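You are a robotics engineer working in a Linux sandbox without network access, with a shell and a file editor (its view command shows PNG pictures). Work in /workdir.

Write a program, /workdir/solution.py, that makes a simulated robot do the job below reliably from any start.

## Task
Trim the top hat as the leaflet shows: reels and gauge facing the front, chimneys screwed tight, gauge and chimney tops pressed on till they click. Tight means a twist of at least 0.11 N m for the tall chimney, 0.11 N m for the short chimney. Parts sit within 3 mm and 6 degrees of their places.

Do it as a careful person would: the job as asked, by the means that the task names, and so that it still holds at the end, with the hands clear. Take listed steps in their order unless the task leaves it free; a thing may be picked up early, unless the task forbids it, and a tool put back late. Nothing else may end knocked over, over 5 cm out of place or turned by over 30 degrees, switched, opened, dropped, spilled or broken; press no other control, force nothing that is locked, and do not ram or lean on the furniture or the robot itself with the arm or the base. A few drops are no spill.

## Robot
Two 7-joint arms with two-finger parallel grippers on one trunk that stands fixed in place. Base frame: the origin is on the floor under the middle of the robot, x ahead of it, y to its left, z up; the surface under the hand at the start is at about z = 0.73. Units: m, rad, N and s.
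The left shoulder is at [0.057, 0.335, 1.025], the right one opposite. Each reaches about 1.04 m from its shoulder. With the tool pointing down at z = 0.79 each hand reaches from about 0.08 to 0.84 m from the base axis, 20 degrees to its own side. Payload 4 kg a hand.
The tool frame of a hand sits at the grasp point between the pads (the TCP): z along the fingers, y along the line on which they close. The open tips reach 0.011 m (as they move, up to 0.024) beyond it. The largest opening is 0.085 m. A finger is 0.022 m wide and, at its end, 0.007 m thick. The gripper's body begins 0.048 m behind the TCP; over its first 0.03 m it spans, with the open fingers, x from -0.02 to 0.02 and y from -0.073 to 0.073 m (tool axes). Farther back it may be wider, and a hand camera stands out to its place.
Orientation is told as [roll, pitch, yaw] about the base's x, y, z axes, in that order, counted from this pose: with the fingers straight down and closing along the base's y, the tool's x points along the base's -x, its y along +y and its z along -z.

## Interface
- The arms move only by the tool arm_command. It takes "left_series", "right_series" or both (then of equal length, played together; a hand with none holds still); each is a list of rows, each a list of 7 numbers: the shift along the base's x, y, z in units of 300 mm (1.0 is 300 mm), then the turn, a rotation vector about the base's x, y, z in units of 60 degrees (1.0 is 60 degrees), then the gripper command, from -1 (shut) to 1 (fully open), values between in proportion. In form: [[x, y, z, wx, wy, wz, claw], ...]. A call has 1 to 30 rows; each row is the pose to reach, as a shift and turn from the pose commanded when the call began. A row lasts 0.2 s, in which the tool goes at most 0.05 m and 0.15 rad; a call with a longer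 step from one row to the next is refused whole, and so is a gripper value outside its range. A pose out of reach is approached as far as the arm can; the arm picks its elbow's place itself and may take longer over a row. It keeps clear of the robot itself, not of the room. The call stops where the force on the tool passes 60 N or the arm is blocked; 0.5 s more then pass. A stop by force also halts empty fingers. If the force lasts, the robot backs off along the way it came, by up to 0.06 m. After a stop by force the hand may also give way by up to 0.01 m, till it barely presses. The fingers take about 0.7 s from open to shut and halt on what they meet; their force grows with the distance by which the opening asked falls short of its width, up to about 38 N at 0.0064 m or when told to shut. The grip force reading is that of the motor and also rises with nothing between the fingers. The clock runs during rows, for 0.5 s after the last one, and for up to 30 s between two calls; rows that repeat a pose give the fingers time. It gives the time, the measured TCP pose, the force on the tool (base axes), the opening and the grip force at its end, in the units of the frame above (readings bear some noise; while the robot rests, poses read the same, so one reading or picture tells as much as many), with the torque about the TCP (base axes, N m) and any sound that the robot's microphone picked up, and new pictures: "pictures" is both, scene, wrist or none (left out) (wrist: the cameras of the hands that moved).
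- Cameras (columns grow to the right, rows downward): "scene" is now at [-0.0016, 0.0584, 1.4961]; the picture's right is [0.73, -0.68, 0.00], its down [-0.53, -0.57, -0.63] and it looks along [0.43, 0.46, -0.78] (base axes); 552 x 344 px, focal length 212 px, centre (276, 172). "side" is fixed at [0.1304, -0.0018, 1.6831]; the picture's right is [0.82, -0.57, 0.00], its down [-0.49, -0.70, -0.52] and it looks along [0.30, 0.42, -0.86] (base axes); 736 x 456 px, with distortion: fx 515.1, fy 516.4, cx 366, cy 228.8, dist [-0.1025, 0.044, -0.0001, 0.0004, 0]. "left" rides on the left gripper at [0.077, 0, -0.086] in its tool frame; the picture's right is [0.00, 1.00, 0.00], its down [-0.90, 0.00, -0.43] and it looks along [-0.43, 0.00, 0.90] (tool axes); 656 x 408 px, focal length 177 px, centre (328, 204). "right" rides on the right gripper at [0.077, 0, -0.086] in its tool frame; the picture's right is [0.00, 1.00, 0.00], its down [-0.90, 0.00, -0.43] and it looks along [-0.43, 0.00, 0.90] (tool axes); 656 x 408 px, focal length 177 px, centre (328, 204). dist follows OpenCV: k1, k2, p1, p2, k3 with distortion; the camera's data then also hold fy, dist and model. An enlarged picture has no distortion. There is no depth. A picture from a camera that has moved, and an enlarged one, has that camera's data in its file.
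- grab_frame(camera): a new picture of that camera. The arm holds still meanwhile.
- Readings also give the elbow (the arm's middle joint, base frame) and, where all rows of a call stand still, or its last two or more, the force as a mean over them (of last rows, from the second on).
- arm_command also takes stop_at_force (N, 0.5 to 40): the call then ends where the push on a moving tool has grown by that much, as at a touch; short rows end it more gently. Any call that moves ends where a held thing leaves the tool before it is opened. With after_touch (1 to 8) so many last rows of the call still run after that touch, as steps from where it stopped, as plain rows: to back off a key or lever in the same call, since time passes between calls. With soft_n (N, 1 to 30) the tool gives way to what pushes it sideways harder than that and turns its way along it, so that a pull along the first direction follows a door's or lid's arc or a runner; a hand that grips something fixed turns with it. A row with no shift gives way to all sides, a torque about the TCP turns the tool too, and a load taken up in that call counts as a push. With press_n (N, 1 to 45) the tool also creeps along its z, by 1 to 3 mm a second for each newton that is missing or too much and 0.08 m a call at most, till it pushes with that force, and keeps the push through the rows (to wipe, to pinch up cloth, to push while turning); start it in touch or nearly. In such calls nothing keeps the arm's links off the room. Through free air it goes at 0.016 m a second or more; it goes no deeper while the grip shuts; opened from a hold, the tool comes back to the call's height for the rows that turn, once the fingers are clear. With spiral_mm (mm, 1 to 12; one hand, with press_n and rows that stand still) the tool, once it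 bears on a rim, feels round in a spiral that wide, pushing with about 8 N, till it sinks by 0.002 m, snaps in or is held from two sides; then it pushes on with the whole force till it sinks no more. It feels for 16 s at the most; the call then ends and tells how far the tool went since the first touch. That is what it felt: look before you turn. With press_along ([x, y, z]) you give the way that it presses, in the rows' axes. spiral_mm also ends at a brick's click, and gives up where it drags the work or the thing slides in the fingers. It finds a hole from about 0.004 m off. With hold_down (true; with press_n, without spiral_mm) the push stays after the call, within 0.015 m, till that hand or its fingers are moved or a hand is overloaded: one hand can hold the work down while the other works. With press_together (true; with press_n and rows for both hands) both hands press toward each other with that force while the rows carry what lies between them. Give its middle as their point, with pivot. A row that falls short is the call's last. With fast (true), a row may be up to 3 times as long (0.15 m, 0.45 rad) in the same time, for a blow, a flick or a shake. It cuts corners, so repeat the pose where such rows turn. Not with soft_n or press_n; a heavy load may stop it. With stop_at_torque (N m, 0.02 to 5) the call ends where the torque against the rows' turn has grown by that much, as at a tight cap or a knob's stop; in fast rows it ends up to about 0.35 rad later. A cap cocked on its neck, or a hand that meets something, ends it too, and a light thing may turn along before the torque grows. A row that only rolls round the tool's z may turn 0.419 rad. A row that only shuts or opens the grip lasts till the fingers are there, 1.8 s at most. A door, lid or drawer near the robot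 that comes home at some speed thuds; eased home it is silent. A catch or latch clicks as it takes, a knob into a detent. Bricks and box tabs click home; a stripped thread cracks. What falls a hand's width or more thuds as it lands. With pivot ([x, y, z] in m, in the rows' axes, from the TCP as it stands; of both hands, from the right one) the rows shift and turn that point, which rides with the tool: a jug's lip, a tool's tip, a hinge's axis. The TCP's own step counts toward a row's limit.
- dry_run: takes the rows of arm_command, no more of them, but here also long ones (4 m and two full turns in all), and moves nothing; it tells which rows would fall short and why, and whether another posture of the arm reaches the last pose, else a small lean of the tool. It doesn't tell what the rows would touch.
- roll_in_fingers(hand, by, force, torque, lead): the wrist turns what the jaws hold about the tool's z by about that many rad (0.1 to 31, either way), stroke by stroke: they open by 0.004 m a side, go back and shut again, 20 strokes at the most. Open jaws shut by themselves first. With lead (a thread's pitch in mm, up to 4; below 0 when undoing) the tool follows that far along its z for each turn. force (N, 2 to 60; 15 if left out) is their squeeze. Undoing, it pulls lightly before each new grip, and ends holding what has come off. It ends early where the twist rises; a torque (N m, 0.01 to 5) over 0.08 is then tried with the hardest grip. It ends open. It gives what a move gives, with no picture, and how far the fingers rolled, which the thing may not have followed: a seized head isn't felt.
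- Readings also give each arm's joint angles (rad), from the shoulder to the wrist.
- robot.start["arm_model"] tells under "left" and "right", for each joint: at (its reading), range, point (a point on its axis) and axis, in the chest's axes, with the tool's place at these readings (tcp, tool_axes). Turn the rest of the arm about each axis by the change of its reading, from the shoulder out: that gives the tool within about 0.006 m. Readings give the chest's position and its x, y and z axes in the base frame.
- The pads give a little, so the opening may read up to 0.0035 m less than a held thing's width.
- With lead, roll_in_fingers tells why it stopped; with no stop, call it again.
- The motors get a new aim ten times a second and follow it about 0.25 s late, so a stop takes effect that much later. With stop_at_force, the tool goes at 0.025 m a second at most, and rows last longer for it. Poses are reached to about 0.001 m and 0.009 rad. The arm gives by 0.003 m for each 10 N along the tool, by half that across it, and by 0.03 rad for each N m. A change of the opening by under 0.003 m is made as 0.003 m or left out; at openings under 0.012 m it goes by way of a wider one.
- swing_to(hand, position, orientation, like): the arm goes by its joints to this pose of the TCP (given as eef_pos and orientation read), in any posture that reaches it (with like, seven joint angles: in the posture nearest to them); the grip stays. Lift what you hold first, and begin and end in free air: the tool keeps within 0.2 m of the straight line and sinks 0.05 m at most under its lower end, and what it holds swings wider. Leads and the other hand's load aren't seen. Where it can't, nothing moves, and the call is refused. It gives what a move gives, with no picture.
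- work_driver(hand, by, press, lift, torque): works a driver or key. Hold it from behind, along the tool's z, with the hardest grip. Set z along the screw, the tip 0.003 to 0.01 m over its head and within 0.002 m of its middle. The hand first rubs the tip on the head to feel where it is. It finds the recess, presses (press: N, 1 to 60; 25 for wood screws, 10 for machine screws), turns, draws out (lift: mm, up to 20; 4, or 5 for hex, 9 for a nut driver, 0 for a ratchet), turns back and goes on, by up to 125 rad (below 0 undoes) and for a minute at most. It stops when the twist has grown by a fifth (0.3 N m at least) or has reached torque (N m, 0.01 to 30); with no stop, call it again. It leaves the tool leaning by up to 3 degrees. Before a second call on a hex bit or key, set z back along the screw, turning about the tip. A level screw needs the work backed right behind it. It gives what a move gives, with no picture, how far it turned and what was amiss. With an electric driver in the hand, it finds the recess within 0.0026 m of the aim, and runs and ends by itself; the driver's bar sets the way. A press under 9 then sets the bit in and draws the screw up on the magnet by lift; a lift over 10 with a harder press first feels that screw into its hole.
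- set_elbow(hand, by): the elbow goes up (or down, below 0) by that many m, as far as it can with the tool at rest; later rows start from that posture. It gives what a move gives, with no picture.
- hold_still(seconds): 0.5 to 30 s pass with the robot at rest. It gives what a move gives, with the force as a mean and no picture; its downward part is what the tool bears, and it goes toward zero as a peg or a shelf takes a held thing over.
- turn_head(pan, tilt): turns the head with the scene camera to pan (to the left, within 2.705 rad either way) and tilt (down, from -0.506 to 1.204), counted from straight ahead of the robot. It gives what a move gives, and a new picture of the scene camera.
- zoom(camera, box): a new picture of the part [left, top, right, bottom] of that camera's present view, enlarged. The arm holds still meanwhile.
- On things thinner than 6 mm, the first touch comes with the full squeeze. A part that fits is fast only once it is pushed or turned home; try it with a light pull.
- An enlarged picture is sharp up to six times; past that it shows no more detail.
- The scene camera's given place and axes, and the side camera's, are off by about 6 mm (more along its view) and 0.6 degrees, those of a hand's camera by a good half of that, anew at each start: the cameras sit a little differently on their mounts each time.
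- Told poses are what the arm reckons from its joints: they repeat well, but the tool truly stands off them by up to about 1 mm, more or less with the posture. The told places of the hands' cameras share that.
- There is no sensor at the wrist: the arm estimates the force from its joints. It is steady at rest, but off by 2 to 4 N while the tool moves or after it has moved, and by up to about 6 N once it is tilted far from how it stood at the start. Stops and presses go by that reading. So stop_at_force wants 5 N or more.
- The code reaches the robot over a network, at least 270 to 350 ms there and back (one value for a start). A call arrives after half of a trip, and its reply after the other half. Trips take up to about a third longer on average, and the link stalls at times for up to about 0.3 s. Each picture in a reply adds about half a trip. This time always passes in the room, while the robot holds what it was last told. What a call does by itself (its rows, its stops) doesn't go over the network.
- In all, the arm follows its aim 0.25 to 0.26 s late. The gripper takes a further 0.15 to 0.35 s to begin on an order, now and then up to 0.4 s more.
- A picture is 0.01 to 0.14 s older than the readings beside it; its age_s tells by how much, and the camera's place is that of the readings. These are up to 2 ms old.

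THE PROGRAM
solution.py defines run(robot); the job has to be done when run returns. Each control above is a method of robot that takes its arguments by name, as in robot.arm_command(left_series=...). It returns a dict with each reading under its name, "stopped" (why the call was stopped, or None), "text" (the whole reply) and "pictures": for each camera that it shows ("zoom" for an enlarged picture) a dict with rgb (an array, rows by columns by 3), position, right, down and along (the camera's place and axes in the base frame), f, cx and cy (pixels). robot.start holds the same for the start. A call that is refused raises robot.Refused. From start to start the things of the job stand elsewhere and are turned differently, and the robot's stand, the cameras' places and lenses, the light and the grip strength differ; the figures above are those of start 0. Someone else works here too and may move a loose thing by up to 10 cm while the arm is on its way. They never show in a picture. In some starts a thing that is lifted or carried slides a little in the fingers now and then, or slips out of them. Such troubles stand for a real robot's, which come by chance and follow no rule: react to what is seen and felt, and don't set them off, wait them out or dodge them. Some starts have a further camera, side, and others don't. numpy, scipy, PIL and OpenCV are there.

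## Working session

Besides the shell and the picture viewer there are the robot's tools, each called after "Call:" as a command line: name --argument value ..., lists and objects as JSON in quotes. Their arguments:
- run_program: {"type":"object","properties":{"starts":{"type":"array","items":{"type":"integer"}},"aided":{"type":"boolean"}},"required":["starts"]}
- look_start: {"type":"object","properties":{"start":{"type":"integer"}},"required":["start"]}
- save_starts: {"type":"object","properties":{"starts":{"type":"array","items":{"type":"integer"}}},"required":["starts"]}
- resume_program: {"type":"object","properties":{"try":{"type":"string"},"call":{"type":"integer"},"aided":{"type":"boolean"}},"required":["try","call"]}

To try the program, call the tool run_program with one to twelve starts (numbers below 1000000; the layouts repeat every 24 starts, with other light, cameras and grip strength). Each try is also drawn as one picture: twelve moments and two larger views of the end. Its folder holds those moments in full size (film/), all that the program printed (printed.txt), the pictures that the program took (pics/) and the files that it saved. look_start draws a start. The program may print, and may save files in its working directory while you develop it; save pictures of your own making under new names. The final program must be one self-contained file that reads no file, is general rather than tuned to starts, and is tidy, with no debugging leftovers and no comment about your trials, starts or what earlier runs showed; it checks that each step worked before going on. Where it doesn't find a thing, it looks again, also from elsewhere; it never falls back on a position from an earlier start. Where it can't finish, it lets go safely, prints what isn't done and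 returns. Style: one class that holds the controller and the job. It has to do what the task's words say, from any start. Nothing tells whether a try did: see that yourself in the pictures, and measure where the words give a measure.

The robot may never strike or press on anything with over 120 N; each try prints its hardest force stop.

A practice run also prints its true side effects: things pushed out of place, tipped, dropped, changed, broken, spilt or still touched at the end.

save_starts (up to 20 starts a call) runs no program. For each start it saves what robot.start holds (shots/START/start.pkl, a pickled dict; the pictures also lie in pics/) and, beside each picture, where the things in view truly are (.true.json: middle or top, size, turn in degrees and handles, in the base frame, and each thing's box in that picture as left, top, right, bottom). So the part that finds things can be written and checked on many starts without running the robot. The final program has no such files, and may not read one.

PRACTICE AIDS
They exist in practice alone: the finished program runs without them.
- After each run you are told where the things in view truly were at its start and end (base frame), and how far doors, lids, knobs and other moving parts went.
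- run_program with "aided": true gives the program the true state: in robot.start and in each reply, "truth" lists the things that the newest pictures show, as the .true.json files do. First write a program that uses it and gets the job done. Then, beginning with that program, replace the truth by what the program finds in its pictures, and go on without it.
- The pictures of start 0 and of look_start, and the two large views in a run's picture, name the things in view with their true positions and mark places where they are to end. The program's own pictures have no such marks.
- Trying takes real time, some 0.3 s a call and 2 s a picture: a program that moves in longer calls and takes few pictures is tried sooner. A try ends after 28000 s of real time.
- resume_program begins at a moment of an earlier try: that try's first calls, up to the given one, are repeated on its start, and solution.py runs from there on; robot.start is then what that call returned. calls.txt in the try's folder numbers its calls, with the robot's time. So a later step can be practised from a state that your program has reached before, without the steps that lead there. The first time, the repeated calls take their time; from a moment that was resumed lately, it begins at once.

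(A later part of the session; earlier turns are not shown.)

```bash
cd /workdir; sed -n 286,480p src/s7_job.py
```

```text
            view = self.picture(apply(hat, (0, 0.25, 0.12)), 0.3)
            pose, share = track([view], CARD.solids[:1], poses, 0.055, 0.005, 2 * LYING_FLAT, self.solids("board"))
            if share > SEEN:
                return self.note("leaflet", CARD, pose)
        raise Trouble("the leaflet can't be made out")

    def look_over(self, spots, eyes, height, margin):
        """Pictures of spots on the table from over other spots."""
        views = []
        for eye in eyes:
            near = [spot for spot in spots if np.linalg.norm(spot - eye) < 0.34]
            with contextlib.suppress(Trouble):
                self.use(self.nearest_hand(np.mean(spots, 0)))
                self.view_from(eye + height * Z, near, 0.6 * margin)
                views += [self.picture(spot + 0.015 * Z, margin) for spot in near]
        return views

    def beside(self, spot):
        """Two spots from over which the nearer arm gets differing views of a spot."""
        hand = self.nearest_hand(spot)
        return [spot + 0.11 * toward_arm(hand, spot, angle) for angle in (-1.2, 1.2)]

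    def floor(self, points):
        """The height of what lies under the points."""
        floors = [("board", 0), ("hat", 0), ("hat", 2)] + [("plate", 0)] * ("plate" in self.on_hat)
        height = np.full(len(points), TABLE)
        for name, index in floors:
            solid, = placed(self.things[name].shape.solids[index:index + 1], self.things[name].pose)
            level = np.column_stack([points[:, :2], np.full(len(points), solid.middle[2])])
            height = np.where(distance(solid, level) < 0, solid.frame[2, 3] + solid.z[1], height)
        return height

    def is_free(self, kind, pose, standing):
        """Whether a part seen at that pose would be clear of all that is known, and not an old mistake."""
        middle = apply(pose, kind.mark)
        others = self.solids(*(name for name in KIT if standing and KIT[name] is kind.holder))
        return (clearance(apply(pose, kind.points), others) > -4 * MM
                and clearance(middle[None], self.solids("board", "hat")) > 5 * MM
                and not any(kind is old and np.linalg.norm(middle - point) < 0.008 for old, point in self.mistakes))

    def missing(self, kind=None):
        return [name for name in KIT if name not in self.things and (kind is None or KIT[name] is kind)]

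    def accept(self, views, sightings, least):
        """Adds missing things from the best of the sightings."""
        for share, kind, pose, standing in best_first(sightings):
            names = self.missing(kind)
            if share > least and names and self.is_free(kind, pose, standing):
                name = reel_name(views, pose, self.solids("board")) if kind is REEL else names[0]
                if name in names:
                    self.note(name, kind, pose, kind.holder.solids[0].z[1] if standing else 0.0)
                    if standing and clearance(pose[None, :3, 3], self.solids(name, "board")) > 8 * MM:
                        for holder in self.missing(kind.holder)[:1]:
                            self.note(holder, kind.holder, pose)

    def identify(self, views, spots, radius, least):
        """Adds the missing things that the pictures show round the spots; returns the doubtful sightings."""
        if not views:
            return []
        if self.missing(BAND):
            self.accept(views, band_sightings(views, spots, self.solids("board")), LIKELY)
        points = np.unique(np.round(np.concatenate([spot + grid(radius, 0.004) for spot in spots]) / 0.004), axis=0) * 0.004
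        points[:, 2] = self.floor(points)
        points = points[np.min([distance(solid, points + 0.012 * Z) for solid in self.solids("board")], 0) > 0.005]
        points = points[distance(TABLE_TOP, apply(inverse(self.things["board"].pose), points)) < 0]
        sightings = []
        for finder, most, ways in ((busy_spots, 24, [False]), (busy_spots, 12, [False]), (busy_spots, 10, [True]),
                                   (gleaming_spots, 4, [False, True])):
            for mark, lying in itertools.product(finder(views, points, self.solids("board"), most), ways):
                kinds = {id(KIT[name]): KIT[name] for name in self.missing()
                         if name != "band" and (name == "ball") == (finder is gleaming_spots)}
                if kinds and clearance(mark[None] + 0.012 * Z, self.solids("board", "hat")) > 0.006:
                    found = [self.settle(*sighting) for sighting in
                             part_sightings(views, kinds.values(), mark, lying, self.solids("board"))]
                    self.accept(views, [sighting for sighting in found if len(sighting[1].grasps)], SURE)
                    sightings += found
        self.accept(views, sightings, least)
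        return [sighting for sighting in best_first(sightings) if sighting[0] > DOUBTFUL]

    def settle(self, share, kind, pose, standing):
        """A sighting, with its pose set flat on what lies under it if it is nearly so."""
        flat = levelled(pose, self.floor(pose[None, :3, 3])[0])
        if tilt(pose) < 2.5 * DEG and abs(flat[2, 3] - pose[2, 3]) < 4 * MM:
            pose = flat
        return share, kind, pose, standing

    def look_into(self, doubts):
        """Takes a closer look where a part may have been seen; returns the sightings that are still in doubt."""
        left, limit = [], len(self.examined) + 5
        for _, kind, pose, standing in doubts:
            spot = apply(pose, kind.mark) * (1, 1, 0) + BOARD_TOP * Z
            if (self.missing(kind) and self.is_free(kind, pose, standing) and len(self.examined) < limit
                    and all(np.linalg.norm(spot - other) > 0.03 for other in self.examined)):
                self.examined.append(spot)
                left += self.identify(self.look_over([spot], self.beside(spot), 0.24, 0.08), [spot], 0.04, LIKELY)
        return left

    def survey(self, names):
        """Looks for parts where they were last seen, then all over the table; doubtful sightings count last."""
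        def on_board(marks):
            return apply(self.things["board"].pose, np.array([(x, y, 0) for x, y in marks]) * MM)

        lost = [self.last_seen[name] * (1, 1, 0) + BOARD_TOP * Z for name in names if name in self.last_seen]
        rounds = [([spot], [spot + polar(120, angle)[:3, 3] for angle in (60, 180, 300)]) for spot in lost]
        rounds += [(on_board(spots), on_board(eyes)) for eyes, spots in SURVEY]
        rounds += [([spot], self.beside(spot)) for spot in on_board(PATCHES)]
        doubts, self.examined = [], []
        for spots, eyes in rounds:
            views, known = self.look_over(spots, eyes, 0.3, 0.14), 0
            while known < len(self.things):
                sightings, known = self.identify(views, spots, 0.15, SURE), len(self.things)
                doubts += self.look_into(sightings)
                if all(name in self.things for name in names):
                    return
        self.accept([], [sighting for sighting in doubts if len(sighting[1].grasps)], SEEN)

    def screens(self, *without):
        """All that can hide a thing from the camera, but for those named."""
        held = self.held
        load = placed(self.things[held.name].shape.solids, self.tool() @ held.pose) if held else []
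        return self.solids("board", held and held.name, *without) + load

    def locate(self, name, view, radius=0.012, swing=5 * DEG, about=None):
        """Finds a thing and its mates anew near their known pose; tells whether they are there."""
        thing, mates, step = self.things[name], self.mates(name), max(1.5 * MM, radius / 25)
        kind, known, upright = thing.shape, thing.pose, tilt(thing.pose) < DEG
        solids = placed(self.solids(*(set(self.things) - set(mates))), inverse(known)) + kind.solids
        swing = 0.0 if upright and kind.fold > 2 and not mates else swing
        poses = turned(known, apply(known, kind.mark) if about is None else about, swing, solids, step)
        spread, screens = LYING_FLAT if upright else LYING_ANYHOW, self.screens(name, *mates)
        fits = [fit_pose([view], solids, known, spread, screens),
                track([view], solids, poses, radius, step, spread, screens)]
        shares = [share if mates else max(share, evidence([view], kind, pose, share, screens)) for pose, share in fits]
        if max(shares) < SEEN:
            return False
        jump = min(np.linalg.norm((fits[1][0] - known)[:3, 3]), 0.025)
        pose = fits[int(shares[0] < SEEN or shares[1] > shares[0] + 0.03 + 4 * jump)][0]
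        if kind is GAUGE and tilt(pose) > 60 * DEG:
            pose, _ = fit_pose([view], solids, stem_found([view], pose, screens), spread, screens)
        self.update(name, levelled(pose, known[2, 3]) if upright else pose)
        if mates:
            pose, share = fit_pose([view], kind.solids, thing.pose, LYING_FLAT / 6, self.screens(name), (2.5, 1.5, 1.5))
            if share > LIKELY:
                self.update(name, levelled(pose, known[2, 3]))
        return True

    def look_at(self, name, margin=0.02):
        thing = self.things[name]
        return self.picture(apply(thing.pose, thing.shape.points), margin)

    def look_in_hand(self):
        """Measures how the held part sits in the fingers at the first clear look; later, whether it has slid."""
        held, mount = self.held, self.mount[self.hand]
        kind, pose, others = self.things[held.name].shape, self.tool() @ held.pose, self.solids(held.name, "board")
        if hidden(others, apply(pose, kind.points), (self.tool() @ mount)[:3, 3]).mean() > 0.3:
            return
        view = self.picture(apply(pose, kind.points), 0.012)
        if held.imprint:
            view.camera, view.screens = mount, hand_solids(round(self.width() / MM))
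            held.pose = follow(view, kind, held.imprint, held.pose, 12 * MM * Z)
            return
        if kind.fold > 2:
            seen, share = fit_pose([view], kind.solids, pose, LYING_FLAT / 3, others, REACHES[1:])
            if share > LIKELY:
                pose = between(pose, seen, 0.5)
                held.pose = inverse(self.tool()) @ pose
        held.imprint = imprint(view, kind, pose)

    # ------------------------------------------------------------ planning

    def ease(self, hand, kind, pose, entry):
        """What each grasp of a part at that pose costs the arm; infinite if it is out of reach."""
        tools = pose @ kind.grasps
        cost = strain(hand, tools) + kind.costs[:, None] + 0.4 * (hand != self.hand) + 4 * (hand not in self.calibrated)
        cost += 0.3 * (strain(hand, raised(tools, entry + 0.02)) + strain(hand, backed(tools, 0.06)))
        cost[abs(tools[..., 2, 1]) > 0.3] = np.inf
        floor = apply(pose, kind.points)[:, 2].min()
        for width in np.unique(kind.widths):
            these = kind.widths == width
            lowest = np.min(tools[these][..., 2, :3] @ hand_corners(round((width + 2 * GAP) / MM)).T, -1)
            cost[these] += np.where(lowest + tools[these][..., 2, 3] > floor + 1.5 * MM, 0, np.inf)
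        for failed in self.balked:
            alike = np.einsum("...ij,ij->...", tools[..., :3, :3], failed[:3, :3]) > 2.85
            cost[alike & (np.linalg.norm(tools[..., :3, 3] - failed[:3, 3], axis=-1) < 0.1)] += 6
        return cost

    def crowding(self, kind, pose, entry, tool, width, others):
        """What the lack of room costs a hand that comes to a part along its fingers and lifts it."""
        points = hand_points(round((width + 2 * GAP) / MM), 4 * MM)
        with_part = others + placed(kind.solids, pose)
        room = 7 * MM
        ways = [(backed(tool, length), with_part) for length in (0, 0.015, 0.035, 0.06)]
        for way, solids in ways + [(raised(tool, height), others) for height in np.arange(0.02, entry + 0.02, 0.02)]:
            room = clearance(apply(way, points), solids, room)
            if room < 1.2 * MM:
```

```bash
cd /workdir; sed -n 480,675p src/s7_job.py
```

```text
            if room < 1.2 * MM:
                return np.inf
        blind = hidden(others, apply(pose, [kind.mark]), (backed(tool, 0.04) @ CAMERA)[:3, 3])[0] and kind is not BAND
        return (max(4.5 * MM - room, 0) / (2.5 * MM)) ** 2 + 1.0 * blind

    def stops(self, name):
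        """Places where a part may be put down to be taken anew."""
        thing, board = self.things[name], self.things["board"].pose
        kind, others = thing.shape, self.solids(name, "board")
        size = max(np.linalg.norm(apply(rest, kind.points)[:, :2], axis=1).max() for rest in kind.rests)
        spots = np.array([(x, y, 12) for x in range(-380, 381, 20) for y in range(-120, 121, 20)]) * MM
        spots = spots[np.all(abs(spots[:, :2]) < (0.43, 0.165) - 0.7 * size, 1)]
        room = np.min([distance(solid, apply(board, spots)) for solid in others], 0) - size
        chosen = set()
        for hand, wish in itertools.product(SHOULDERS, (0.0, 1.0)):
            away = abs(np.linalg.norm((apply(board, spots) - SHOULDERS[hand])[:, :2], axis=1) - 0.48)
            way = np.linalg.norm(apply(board, spots) - thing.pose[:3, 3], axis=1)
            chosen.add(np.argmin(np.where(room > 0.01, away + wish * way - 3 * np.minimum(room, 0.05), np.inf)))
        places = [seat(kind, "board", shift(*spots[k, :2], 0) @ at(0, 0, 0, yaw) @ rest, 0)
                  for k in chosen if room[k] > 0.01 for rest in kind.rests
                  for yaw in range(0, 1 if kind.fold > 2 and tilt(rest) < DEG else 360, 15 if kind.fold == 1 else 30)]
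        for holder, stand in self.things.items():
            if stand.shape is kind.holder and clearance(apply(stand.pose, [0.03 * Z]), self.solids(name, holder)) > 5 * MM:
                places += [seat(kind, holder, at(0, 0, 0, yaw), stand.shape.solids[0].z[1] / MM)
                           for yaw in range(0, 360 // kind.fold, 15)]
        return places

    def route(self, name, places):
        """The first move of the cheapest way to bring a part to places[0], by way of the other places."""
        thing, hands, others = self.things[name], list(SHOULDERS), self.solids(name)
        kind = thing.shape
        nodes = [(thing.pose, thing.entry)] + [(self.where(place), place.entry) for place in places]
        cost = np.array([[self.ease(hand, kind, *node) for hand in hands] for node in nodes], np.float32)
        cost[1, [hand not in self.calibrated for hand in hands]] = cost[1, :, ~kind.lifts] = np.inf
        checked, best = np.zeros(cost.shape, bool), cost.min(-1)
        while chain := cheapest_chain(best.reshape(len(nodes), -1)):
            grips = [(node, *np.unravel_index(hold, best.shape[1:])) for start, end, hold in chain for node in (start, end)]
            grips = [(*grip, cost[grip].argmin()) for grip in grips]
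            unchecked = [grip for grip in grips if not checked[grip]]
            if not unchecked:
                (_, hand, k, twin), (end, _, _, end_twin) = grips[:2]
                return Record(hand=hands[hand], grasp=kind.grasps[k, twin], width=kind.widths[k], place=places[end - 1],
                              goal=nodes[end][0] @ kind.grasps[k, end_twin])
            for grip in unchecked:
                node, _, k, twin = grip
                extra = self.crowding(kind, *nodes[node], nodes[node][0] @ kind.grasps[k, twin], kind.widths[k], others)
                cost[node, :, k, twin] += extra
                checked[node, :, k, twin] = True
                best[node, :, k] = cost[node, :, k].min(-1)
                if extra > 0:
                    break
        return None

    def plan(self, name):
        move = self.route(name, [LEAFLET[name]]) or self.route(name, [LEAFLET[name], *self.stops(name)])
        if not move:
            self.forget(name, apply(self.things[name].pose, self.things[name].shape.mark))
            raise Trouble(f"no way to bring the {name} to its place")
        return move

    # ------------------------------------------------------------ handling

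    def standoff(self, kind, grasp):
        """How far back along the fingers the hand is clear of a part."""
        q = apply(inverse(grasp), kind.points)
        return np.clip(0.04 - q[np.hypot(q[:, 0], q[:, 1]) < 0.03, 2].min(), 0.035, 0.09)

    def take_hold(self, name, hand, grasp, width):
        """Looks at a part from close by and shuts the fingers on it; False if it has been moved."""
        thing = self.things[name]
        self.use(hand)
        self.opening[hand] = width + 2 * GAP
        planned, standoff = thing.pose @ grasp, self.standoff(thing.shape, grasp)
        self.travel(within_reach(hand, backed(planned, standoff)))
        seen = self.locate(name, self.look_at(name, 0.03), 0.025, 15 * DEG) or name in self.on_hat
        middle = apply(thing.pose, thing.shape.mark)
        found_twice = np.linalg.norm(middle - self.last_seen.get(name, np.inf)) < 8 * MM
        if not seen and not found_twice:
            self.forget(name, middle)
            raise Trouble(f"the {name} isn't where it was")
        tool = thing.pose @ grasp
        move, spin = difference(planned, tool)
        if np.linalg.norm(move) > 6 * MM or np.linalg.norm(spin) > 6 * DEG:
            return False
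        self.move(within_reach(hand, backed(tool, standoff - 0.008)))
        self.move(tool, 0.05, stop_at_force=12)
        if self.near(tool, 2.5 * MM, 0.05):
            felt = self.grip(0)
            if max(width - 4 * MM, 0.3 * width) < felt < width + 2.5 * MM:
                return True
            if name not in self.on_hat:
                self.mistakes += [(thing.shape, middle)] * bool(found_twice)
                self.forget(name, middle)
        self.balked.append(tool)
        self.let_go(width, standoff)
        raise Trouble(f"the fingers didn't get hold of the {name}")

    def let_go(self, width, standoff):
        self.held = None
        self.grip(width + 2 * GAP)
        self.move(within_reach(self.hand, backed(self.tool(), standoff)), 0.1)

    def pick(self, name, move):
        if not self.take_hold(name, move.hand, move.grasp, move.width):
            return False
        thing = self.things[name]
        pose = inverse(self.tool()) @ thing.pose
        pose[1, 3] = inverse(move.grasp)[1, 3]
        self.held = Record(name=name, pose=pose, width=move.width, imprint=None)
        self.snapped = False
        self.look_in_hand()
        self.move(raised(self.tool(), thing.entry + 0.012), 0.06)
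        return True

    def drag(self, name, move, pose, landmark):
        """Slides a thing over the board to a pose, and looks at the landmark to see where it has got to."""
        if not self.take_hold(name, move.hand, move.grasp, move.width):
            return
        thing, others = self.things[name], self.solids(name, "board", *self.on_hat * (name in self.on_hat))
        grasp, rim = inverse(thing.pose) @ self.tool(), thing.shape.points
        corner = shift((pose - thing.pose)[:3, 3]) @ thing.pose
        ways = [line(thing.pose, pose), line(thing.pose, corner)[:-1] + line(corner, pose)]
        way = max(ways, key=lambda way: min(self.slack(way, rim, others), 0))
        if self.slack(way, rim, others) > -8 * MM:
            lifted = [raised(step @ grasp, (5 if name in self.on_hat else 2) * MM) for step in way]
            self.play(paced([self.tool(), *lifted, way[-1] @ grasp], 0.05, 0.3), stop_at_force=15)
            reached = self.tool() @ inverse(grasp)
            self.update(name, levelled(reached, pose[2, 3]))
        self.let_go(move.width, self.standoff(thing.shape, grasp))
        self.locate(landmark, self.look_at(landmark, 0.03), 0.015, 15 * DEG)

    def goal(self, place, like):
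        """The tool's pose that puts the held part at its place, turned much like the one given."""
        held, pose, others = self.held, self.where(place), self.solids(self.held.name)
        tools = pose @ place.shape.twins @ inverse(held.pose)
        cost = strain(self.hand, tools, leeway=1) + [8 * np.linalg.norm(difference(like, tool)[1]) for tool in tools]
        points = hand_points(round(held.width / MM) + 4, 4 * MM)
        for k in np.argsort(cost):
            if np.isfinite(cost[k]) and clearance(apply(tools[k], points), others) > 0:
                return tools[k]
        raise Trouble(f"the {held.name} sits badly in the fingers")

    def take_aim(self, place, goal):
        """Hovers where the camera sees the place past the held part, and measures both."""
        carrier, points, others = self.things[place.carrier], self.body(), self.solids(self.held.name)
        target = self.where(place)
        reach = np.hypot(*place.shape.points[:, :2].T).max() + 0.012
        marks = skin([solid for solid in placed(carrier.shape.solids, carrier.pose) if solid.stuff], 4 * MM)
        marks = marks[(np.hypot(*(marks - target[:3, 3])[:, :2].T) < reach) & (marks[:, 2] > target[2, 3])]
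        load = hand_solids(round(self.held.width / MM)) + placed(place.shape.solids, self.held.pose)
        screens = self.solids(self.held.name, place.carrier)

        def merit(pose):
            free = np.isfinite(strain(self.hand, pose)) and clearance(apply(pose, points), others) > 0.008
            covered = hidden(placed(load, pose) + screens, marks, (pose @ CAMERA)[:3, 3]).mean() if len(marks) else 0
            return 5 * free - covered - 3 * np.linalg.norm(pose[:3, 3] - goal[:3, 3])

        self.travel(max((within_reach(self.hand, shift(way + (place.entry + height) * Z) @ goal)
                         for way in ASIDE for height in (0.02, 0.04)), key=merit))
        self.look_in_hand()
        if place.carrier != "board" and not self.locate(place.carrier, self.picture(marks, 0.05)):
            self.locate("hat", self.look_at("plate" if "plate" in self.on_hat else "hat", 0.25), 0.11, 20 * DEG)

    def put(self, place, goal):
        """Slides the held part onto its place, feeling round if it lands beside it."""
        rest = THREAD * (place.joint == "screw")
        for attempt, offset in enumerate(FEELING):
            if attempt in (0, 1, 5):
                self.take_aim(place, self.goal(place, goal))
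            else:
                self.look_in_hand()
            goal = shift(offset) @ self.goal(place, goal)
            above = raised(goal, place.entry + 6 * MM)
            self.travel(above)
            for _ in range(3):
                self.move(raised(goal, rest - 1.5 * MM), 0.02, stop_at_force=7)
                left = self.tool()[2, 3] - goal[2, 3] - rest
                if not 2 * MM < left < place.entry - rest - 3 * MM:
                    break
            if not place.entry or left < (0.3 * place.entry if place.entry > 0.02 else 2.8 * MM):
                return
            self.move(raised(above, 4 * MM), 0.06)
        raise Trouble(f"the {self.held.name} won't go onto its place")

    def press(self, name):
        """Pushes a part straight down with the shut fingertips till it is heard to snap in."""
        thing, others = self.things[name], self.solids(name)
        top = thing.shape.points[:, 2].max() * Z
        fingertip, points = ATTITUDES @ at(0, 3, -24), hand_points(0, 4 * MM)
        tools = shift(apply(thing.pose, top)) @ fingertip
        cost = np.array([strain(hand, tools) + strain(hand, raised(tools, 0.03)) + 30 * (1 + tools[:, 2, 2])
                         + 30 * tools[:, 2, 1] ** 2 + 0.5 * (hand != self.hand) for hand in self.calibrated])
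        for hand, k in zip(*np.unravel_index(np.argsort(cost, None), cost.shape)):
            if np.isinf(cost[hand, k]):
                raise Trouble(f"no room to press the {name}")
            if clearance(apply(tools[k], points), others) > 6 * MM:
```

```bash
cd /workdir; cat src/s1_geom.py src/s2_solid.py src/s3_kit.py
```

```text
"""Trims the top hat as its leaflet shows, with two arms and their hand cameras."""
import contextlib
import functools
import itertools
from types import SimpleNamespace as Record

import cv2
import numpy as np
from scipy.spatial.transform import Rotation

MM = 1e-3
DEG = np.pi / 180
X, Y, Z = np.eye(3)
FINGERS_DOWN = np.diag([-1.0, 1.0, -1.0, 1.0])


# ---------------------------------------------------------------- rigid motions (4 x 4 matrices)

def shift(*vector):
    pose = np.eye(4)
    pose[:3, 3] = np.ravel(vector)
    return pose


def turn(rotvec, about=(0, 0, 0)):
    pose = np.eye(4)
    pose[:3, :3] = Rotation.from_rotvec(rotvec).as_matrix()
    pose[:3, 3] = about - pose[:3, :3] @ about
    return pose


def inverse(pose):
    return np.linalg.inv(pose)


def apply(pose, points):
    return np.asarray(points) @ pose[:3, :3].T + pose[:3, 3]


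def unit(vector):
    return vector / (np.linalg.norm(vector, axis=-1, keepdims=True) + 1e-12)


def wrap(angle):
    return (angle + np.pi) % (2 * np.pi) - np.pi


def heading(pose):
    return np.arctan2(pose[1, 0], pose[0, 0])


def tilt(pose):
    return np.arccos(np.clip(pose[2, 2], -1, 1))


def flat_pose(x, y, z, yaw=0.0):
    return shift(x, y, z) @ turn(Z * yaw)


def levelled(pose, height):
    return flat_pose(*pose[:2, 3], height, heading(pose))


def difference(start, end):
    """Shift and rotation vector, in the base's axes, that lead from one pose to another."""
    return end[:3, 3] - start[:3, 3], Rotation.from_matrix(end[:3, :3] @ start[:3, :3].T).as_rotvec()


def nudge(pose, step):
    """The pose shifted by step[:3] and turned about its own origin by step[3:]."""
    return shift(step[:3]) @ turn(step[3:], pose[:3, 3]) @ pose


def between(start, end, share):
    return nudge(start, np.concatenate(difference(start, end)) * share)


def line(start, end):
    """Poses from start to end, at most 15 mm and 0.1 rad apart."""
    move, spin = difference(start, end)
    count = int(max(np.linalg.norm(move) / 0.015, np.linalg.norm(spin) / 0.1)) + 2
    return [between(start, end, share) for share in np.linspace(0, 1, count)]


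def raised(pose, height):
    return shift(0, 0, height) @ pose


def backed(pose, length):
    """A tool pose drawn back along its fingers."""
    return pose @ shift(0, 0, -length)



# ---------------------------------------------------------------- solids (made in mm, kept in m)

def at(x, y, z=0.0, yaw=0.0):
    return flat_pose(x * MM, y * MM, z * MM, yaw * DEG)


def polar(radius, angle, z=0.0):
    return at(0, 0, z, angle) @ at(radius, 0)


def rod(radius, z0, z1, stuff, top=None, bore=0.0, frame=np.eye(4), rims="both"):
    """A cylinder, cone or tube round the z axis of `frame`; `rims` names the ends that show an edge."""
    top = radius if top is None else top
    return Record(round=True, frame=frame, z=(z0 * MM, z1 * MM), r=(radius * MM, top * MM), bore=bore * MM,
                  stuff=stuff, rims=rims, middle=apply(frame, Z * (z0 + z1) / 2 * MM),
                  size=np.hypot(max(radius, top), (z1 - z0) / 2) * MM)


def sphere(radius, z, stuff):
    """A ball: it takes up the room of a cylinder and is seen as a disc that faces the eye."""
    return rod(radius, z - radius, z + radius, stuff, rims="ball")


def slab(points, z0, z1, stuff, frame=np.eye(4)):
    """A prism on the convex hull of the points."""
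    corners = cv2.convexHull(np.float32(points))[:, 0].astype(float) * MM
    sides = unit(np.roll(corners, -1, 0) - corners)
    normals = np.column_stack([sides[:, 1], -sides[:, 0]])
    middle = corners.mean(0)
    return Record(round=False, frame=frame, z=(z0 * MM, z1 * MM), corners=corners, normals=normals,
                  offsets=np.sum(normals * corners, 1), stuff=stuff, rims="both",
                  middle=apply(frame, [*middle, (z0 + z1) / 2 * MM]),
                  size=np.hypot(np.linalg.norm(corners - middle, axis=1).max(), (z1 - z0) / 2 * MM))


def box(xs, ys, zs, stuff=None, frame=np.eye(4)):
    return slab(list(itertools.product(xs, ys)), *zs, stuff, frame)


def placed(solids, pose):
    return [Record(**{**vars(s), "frame": pose @ s.frame, "middle": apply(pose, s.middle)}) for s in solids]


def local(solid, points):
    return (points - solid.frame[:3, 3]) @ solid.frame[:3, :3]


def distance(solid, points):
    """How far points are outside a solid; below zero inside it."""
    q = local(solid, points)
    (z0, z1), z = solid.z, q[..., 2]
    if solid.round:
        radial = np.hypot(q[..., 0], q[..., 1])
        wall = radial - np.interp(z, solid.z, solid.r)
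        side = np.maximum(wall, solid.bore - radial) if solid.bore else wall
    else:
        side = np.max(q[..., :2] @ solid.normals.T - solid.offsets, -1)
    end = np.maximum(z0 - z, z - z1)
    return np.hypot(np.maximum(side, 0), np.maximum(end, 0)) + np.minimum(np.maximum(side, end), 0)


def clearance(points, solids, limit=20 * MM):
    """The least distance from the points to the solids, or the limit if that is less."""
    low, high = points.min(0) - limit, points.max(0) + limit
    for solid in solids:
        if np.all((solid.middle + solid.size > low) & (solid.middle - solid.size < high)):
            near = points[np.sum((points - solid.middle) ** 2, 1) < (solid.size + max(limit, 0)) ** 2]
            if len(near):
                limit = min(limit, distance(solid, near).min())
    return limit


def facing(solid, eye):
    """The solid as the eye sees it."""
    if solid.rims != "ball":
        return solid
    way = unit(eye - solid.middle)
    frame = shift(solid.middle) @ turn(unit(np.cross(Z, way)) * np.arccos(way[2]))
    return rod(solid.r[0] / MM, 0, 1, solid.stuff, frame=frame, rims="foot")


def hidden(solids, points, eye, margin=0.15 * MM):
    """Which points have one of the solids between them and the eye."""
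    result = np.zeros(len(points), bool)
    sight = unit(points - eye)
    for solid in solids:
        near = np.linalg.norm(np.cross(solid.middle - eye, sight), axis=1) < solid.size
        index = np.flatnonzero(near & ~result)
        if not len(index):
            continue
        solid = facing(solid, eye)
        start = local(solid, points[index])
        ray = local(solid, eye) - start + 1e-12
        ends = (np.array([[solid.z[0] + margin], [solid.z[1] - margin]]) - start[:, 2]) / ray[:, 2]
        enter, leave = np.maximum(ends.min(0), 0), np.minimum(ends.max(0), 1)
        if solid.round:
            slope = (solid.r[1] - solid.r[0]) / (solid.z[1] - solid.z[0])
            wall, growth = solid.r[0] - margin + slope * (start[:, 2] - solid.z[0]), slope * ray[:, 2]
            square = np.sum(ray[:, :2] ** 2, 1) - growth ** 2 + 1e-15
            closest = (wall * growth - np.sum(start[:, :2] * ray[:, :2], 1)) / square
            t = np.array([enter, leave, np.clip(closest, enter, np.maximum(enter, leave))])
            radial = np.hypot(start[:, 0] + t * ray[:, 0], start[:, 1] + t * ray[:, 1])
            hit = np.any(radial < wall + t * growth, 0) & (radial.max(0) > solid.bore + margin * bool(solid.bore))
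        else:
            rate = ray[:, :2] @ solid.normals.T
            t = (solid.offsets - margin - start[:, :2] @ solid.normals.T) / rate
            enter = np.maximum(enter, np.where(rate < 0, t, 0).max(1))
            leave = np.minimum(leave, np.where(rate > 0, t, 1).min(1))
            hit = True
        result[index] = hit & (enter < leave)
    return result


def circle(radius, z, spacing):
    angle = np.linspace(0, 2 * np.pi, max(8, int(2 * np.pi * radius / spacing)), endpoint=False)
    c, s = np.cos(angle), np.sin(angle)
    return np.column_stack([radius * c, radius * s, z + 0 * c]), np.column_stack([-s, c, 0 * c])


def segment(start, end, spacing):
    count = int(np.linalg.norm(end - start) / spacing + 0.5)
    share = (np.arange(count)[:, None] + 0.5) / max(count, 1)
    return start + share * (end - start), np.tile(unit(end - start), (count, 1))


def outline(solid, eye, spacing):
    """Points on a solid's rims and on its silhouette from the eye, with the direction of the edge."""
    ends = {"both": (0, 1), "foot": (0,), "top": (1,), "none": ()}[solid.rims]
    lines = [(np.zeros((0, 3)), np.zeros((0, 3)))]
    if solid.round:
        for end in ends:
            lines += [circle(r, solid.z[end], spacing) for r in (solid.r[end], solid.bore) if r]
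        e = local(solid, eye)
        slope = (solid.r[1] - solid.r[0]) / (solid.z[1] - solid.z[0])
        cosine = (solid.r[0] + slope * (e[2] - solid.z[0])) / (np.hypot(e[0], e[1]) + 1e-9)
        if abs(cosine) < 1:
            for angle in np.arctan2(e[1], e[0]) + np.arccos(cosine) * np.array([1, -1]):
                a, b = (np.array([r * np.cos(angle), r * np.sin(angle), z]) for r, z in zip(solid.r, solid.z))
                lines.append(segment(a, b, spacing))
    else:
        for a, b in zip(solid.corners, np.roll(solid.corners, -1, 0)):
            lines += [segment(np.r_[a, solid.z[end]], np.r_[b, solid.z[end]], spacing) for end in ends]
    points, directions = (np.concatenate(column) for column in zip(*lines))
    return apply(solid.frame, points), directions @ solid.frame[:3, :3].T


def edges(solids, eye, spacing, screens=()):
    """The edges of the solids that the eye can see past the solids themselves and the screens."""
    lines = [outline(facing(solid, eye), eye, spacing) for solid in solids if solid.stuff]
    points, directions = (np.concatenate(column) for column in zip(*lines))
    shown = ~hidden([*solids, *screens], points, eye)
    return points[shown], directions[shown]


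def surface(solid, spacing):
    """Points spread over a solid's side and ends."""
    levels = np.linspace(*solid.z, max(2, int(np.ceil((solid.z[1] - solid.z[0]) / spacing)) + 1))
    if solid.round:
        rings = [(np.interp(z, solid.z, solid.r), z) for z in levels]
        rings += [(r, z) for z, wall in zip(solid.z, solid.r)
                  for r in np.arange(wall - spacing, solid.bore, -spacing)]
        points = np.concatenate([circle(r, z, spacing)[0] for r, z in rings])
    else:
        corners = solid.corners
        rim = np.concatenate([np.linspace(a, b, int(np.ceil(np.linalg.norm(b - a) / spacing)), endpoint=False)
                              for a, b in zip(corners, np.roll(corners, -1, 0))])
        axes = [np.arange(low + spacing / 2, high, spacing) for low, high in zip(corners.min(0), corners.max(0))]
        face = np.stack(np.meshgrid(*axes), -1).reshape(-1, 2)
        face = face[np.max(face @ solid.normals.T - solid.offsets, 1) < 0]
        layers = [(rim, z) for z in levels] + [(face, z) for z in solid.z]
        points = np.concatenate([np.column_stack([flat, np.full(len(flat), z)]) for flat, z in layers])
    return apply(solid.frame, points)


def skin(solids, spacing):
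    return np.concatenate([surface(solid, spacing) for solid in solids])


# ---------------------------------------------------------------- the kit (mm and degrees)

TABLE, BOARD_TOP = 0.730, 0.739
UPRIGHT = turn(X * 90 * DEG)
PEGS = [polar(114, angle) for angle in (-142, -116, -90, -64, -38)]
TUBES = [polar(102, angle) for angle in (38, 142)]
STUDS = [at(34, 15.7), at(-34, 15.7)]
BOSS = at(0, -22)
PAD_SPOTS = [(0, 4, 0.0), (0, 8, 0.05), (0, 12, 0.15), (0, 16, 0.4), (0, 19, 0.8), (6, 20, 1.5), (-6, 20, 1.5)]
PAD_EDGES = [(5.5, 16.5, 0.0), (-5.5, 16.5, 0.0)]


def handle(frame, width, pitches, azimuths=(0,), cost=0.0, spots=PAD_SPOTS):
    """Ways to pinch a part across `width`: (tool pose in the part's frame, width, cost) for each."""
    return [(frame @ at(0, 0, 0, azimuth) @ turn(Y * pitch * DEG) @ at(0, 0, 0, flip) @ FINGERS_DOWN
             @ at(-across, 0, -deep), width * MM, cost + extra)
            for azimuth, pitch, flip, (across, deep, extra) in itertools.product(azimuths, pitches, (0, 180), spots)]


def shape(solids, holds=(), fold=1, rests=((0, 0),), mark=(0, 0, 0), holder=None, drags=()):
    """A kind of thing.

    fold: how many turns about its axis look alike; rests: (tilt, roll) of the ways it lies on a table;
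    mark: its most striking spot; holder: the stand in which it is kept upright;
    drags: further holds that are too weak to lift it by.
    """
    lifts, holds = np.arange(len(holds) + len(drags)) < len(holds), [*holds, *drags]
    points = skin(solids, 6 * MM) if max(solid.size for solid in solids) < 0.12 else np.zeros((1, 3))
    twins = np.array([at(0, 0, 0, 360 * k / fold) for k in range(fold)])
    lying = [turn(Y * tipped * DEG) @ turn(Z * roll * DEG) @ at(*-np.array(mark)) for tipped, roll in rests]
    return Record(solids=solids, points=points, fold=fold, twins=twins, holder=holder, mark=np.array(mark) * MM,
                  rests=[raised(rest, -apply(rest, points)[:, 2].min()) for rest in lying],
                  grasps=np.array([twins @ hold[0] for hold in holds]), lifts=lifts,
                  widths=np.array([hold[1] for hold in holds]), costs=np.array([hold[2] for hold in holds]))


def chimney(height):
    flange = height - 12.2
    solids = [rod(13.75, 0, 16.7, "brass"), rod(10.75, 16.7, flange, "copper", rims="none"),
              rod(13, flange, flange + 3, "copper"), rod(4.8, flange + 3, height, "copper")]
    holds = handle(at(0, 0, 11), 27.5, ANY_PITCH) + handle(at(0, 0, flange), 26, ANY_PITCH, cost=1.0)
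    return shape(solids, holds, 24, [(0, 0), (90.8, 0)], (0, 0, height * 0.4))


ANY_PITCH, STEEP, FLATTER, ANY_SIDE = range(0, 136, 15), range(0, 51, 10), range(0, 61, 10), range(0, 360, 15)
TAB = [(-21, -9.5), (-21, 9.5)] + [9.5 * polar(1, angle)[:2, 0] for angle in range(-90, 91, 30)]
BLADE = [(side * half, z) for side in (-1, 1)
         for half, z in ((2, 43), (9, 53), (13, 72), (12.5, 90), (8.5, 108), (0, 122))]

BOARD = shape([box((-430, 430), (-165, 165), (-9, 0), "wood"), box((-900, 900), (-200, 700), (-60, -9))])
CARD = shape([box((-210, 210), (0, 305), (-1.5, 0), "paper", at(0, 0, 1) @ turn(X * 60 * DEG)),
              box((-210, 210), (0, 193), (0, 2), "paper")])
HAT = shape([rod(140, 0, 4, None), rod(89.5, 4, 90, "felt", top=85, rims="top"), rod(82, 90, 91.5, None),
             *(rod(4, 91.5, 109.2, "brass", frame=stud, rims="none") for stud in STUDS),
             *(rod(4, 109.2, 110, "brass", top=3.2, frame=stud, rims="top") for stud in STUDS)])
BAND = shape([rod(93, 0, 34, "leather", bore=90), *(rod(2.7, 2.5, 28, "brass", frame=peg) for peg in PEGS),
              *(slab(TAB, 0, 2.5, "brass", peg) for peg in PEGS),
              *(rod(7.3, 0, 34, "brass", bore=5.4, frame=tube) for tube in TUBES)],
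             [hold for angle in (-129, -103, -77, -51) for pitch in (15, 20, 25, 30, 40, 50, 58) for hold in
              handle(polar(111, angle, 15), 56.7, [pitch], spots=[(0, 8.2 + pitch / 8.5, 0.3 * (pitch < 20))])],
             drags=[hold for angle in range(-165, 180, 15) for hold in
                    handle(polar(91.5, angle, 26) @ at(0, 0, 0, 90), 3, FLATTER, (0, 180), 1.0, PAD_EDGES)]
             + [hold for tube in TUBES for hold in
                handle(raised(tube, 22 * MM), 14.6, FLATTER[2:], (-10, 0, 10), 1.5, PAD_EDGES)])
PLATE = shape([box((-52, 52), (-38, 38), (0, 4), "brass"), rod(10, 4, 19, "brass", bore=5.5, frame=BOSS),
               *(rod(5, 4, 4.1, "hole", frame=at(x, 20), rims="top") for x in (-34, 34))],
              handle(raised(BOSS, 14 * MM), 20, STEEP, ANY_SIDE, spots=PAD_SPOTS[3:]), mark=(0, -22, 12))
REEL = shape([rod(13.9, 0, 2, "wood", bore=3.3), rod(13.2, 2, 34, "thread", rims="none"),
              rod(13.9, 34, 36, "wood", bore=3.3)],
             handle(at(0, 0, 18), 27.5, ANY_PITCH), 24, [(0, 0), (90, 0)], (0, 0, 18))
SHORT, TALL = chimney(46), chimney(68)
CONE = shape([rod(9, 0, 12.5, "brass"), rod(17, 12.5, 13.8, "brass"), rod(17, 13.8, 24, "brass", top=1.5, rims="none")],
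             handle(at(0, 0, 13), 34, range(0, 166, 15)), 24, [(0, 0), (57, 0), (144, 0)], (0, 0, 12))
BALL = shape([rod(9, 0, 10, "steel"), sphere(11, 15.5, "steel")],
             handle(at(0, 0, 15), 22, ANY_PITCH), 24, [(0, 0), (85, 0)], (0, 0, 13))
DIAL = at(0, 0, 41) @ UPRIGHT
LOW_HOLDER, HIGH_HOLDER = (shape([rod(11, 0, height, "wood", bore=4.5)], fold=24) for height in (12, 22))
GAUGE = shape([rod(4, 0, 16, "brass"), rod(6.5, 16, 23, "brass"), rod(19, -5.7, 5.7, "brass", frame=DIAL, rims="none"),
               rod(17.7, -7, 7, "brass", frame=DIAL)],
              handle(at(0, 0, 41), 14, FLATTER, (0, 180)) + handle(at(0, 0, 41), 38, ANY_PITCH, (90, 270), 2.6)
              + [hold for angle in (-60, -40, -20, 20, 40, 60) for hold in
                 handle(at(0, 0, 41) @ turn(Y * angle * DEG), 38, (60, 75, 90, 105, 120), (90, 270), 3.1, PAD_SPOTS[3:5])],
              rests=[(90, 90), (90, -90)], mark=(0, 0, 38), holder=LOW_HOLDER)
FEATHER = shape([rod(3.8, 0, 28, "brass"), rod(7, 28, 39, "brass"), rod(7, 39, 43, "brass", top=2, rims="none"),
                 slab(BLADE, -1.2, 1.2, "copper", UPRIGHT)],
                handle(at(0, 0, 103), 2.4, range(0, 61, 10), spots=PAD_SPOTS[:4])
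                + handle(at(0, 0, 33.5), 14, (45, 60, 75, 90), (90,), 2.0),
                2, [(90, 90)], (0, 0, 34), HIGH_HOLDER)


def seat(kind, carrier, pose, entry, joint=None):
    """A part's place on its carrier, how far it slides on (mm) and how it is made fast."""
    return Record(shape=kind, carrier=carrier, pose=pose, entry=entry * MM, joint=joint)


COLOURS = ("red", "yellow", "green", "blue", "purple")
LEAFLET = {
    "band": seat(BAND, "hat", at(0, 0, 4), 88),
    **{colour + " reel": seat(REEL, "band", raised(peg, 2.5 * MM), 25.5) for colour, peg in zip(COLOURS, PEGS)},
    "plate": seat(PLATE, "hat", at(0, -4.3, 91.5), 18.5),
    "short chimney": seat(SHORT, "hat", raised(STUDS[0], 95.5 * MM), 14.5, "screw"),
    "tall chimney": seat(TALL, "hat", raised(STUDS[1], 95.5 * MM), 14.5, "screw"),
    "cone": seat(CONE, "tall chimney", at(0, 0, 58.5), 9.5, "click"),
    "ball": seat(BALL, "short chimney", at(0, 0, 36.5), 9.5, "click"),
    "gauge": seat(GAUGE, "plate", raised(BOSS, 4 * MM), 15, "click"),
    "right feather": seat(FEATHER, "band", TUBES[0] @ at(0, 0, 6, 90), 28),
    "left feather": seat(FEATHER, "band", TUBES[1] @ at(0, 0, 6, 90), 28),
}
KIT = {**{name: place.shape for name, place in LEAFLET.items()},
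       "gauge holder": LOW_HOLDER, "first feather holder": HIGH_HOLDER, "second feather holder": HIGH_HOLDER}
```

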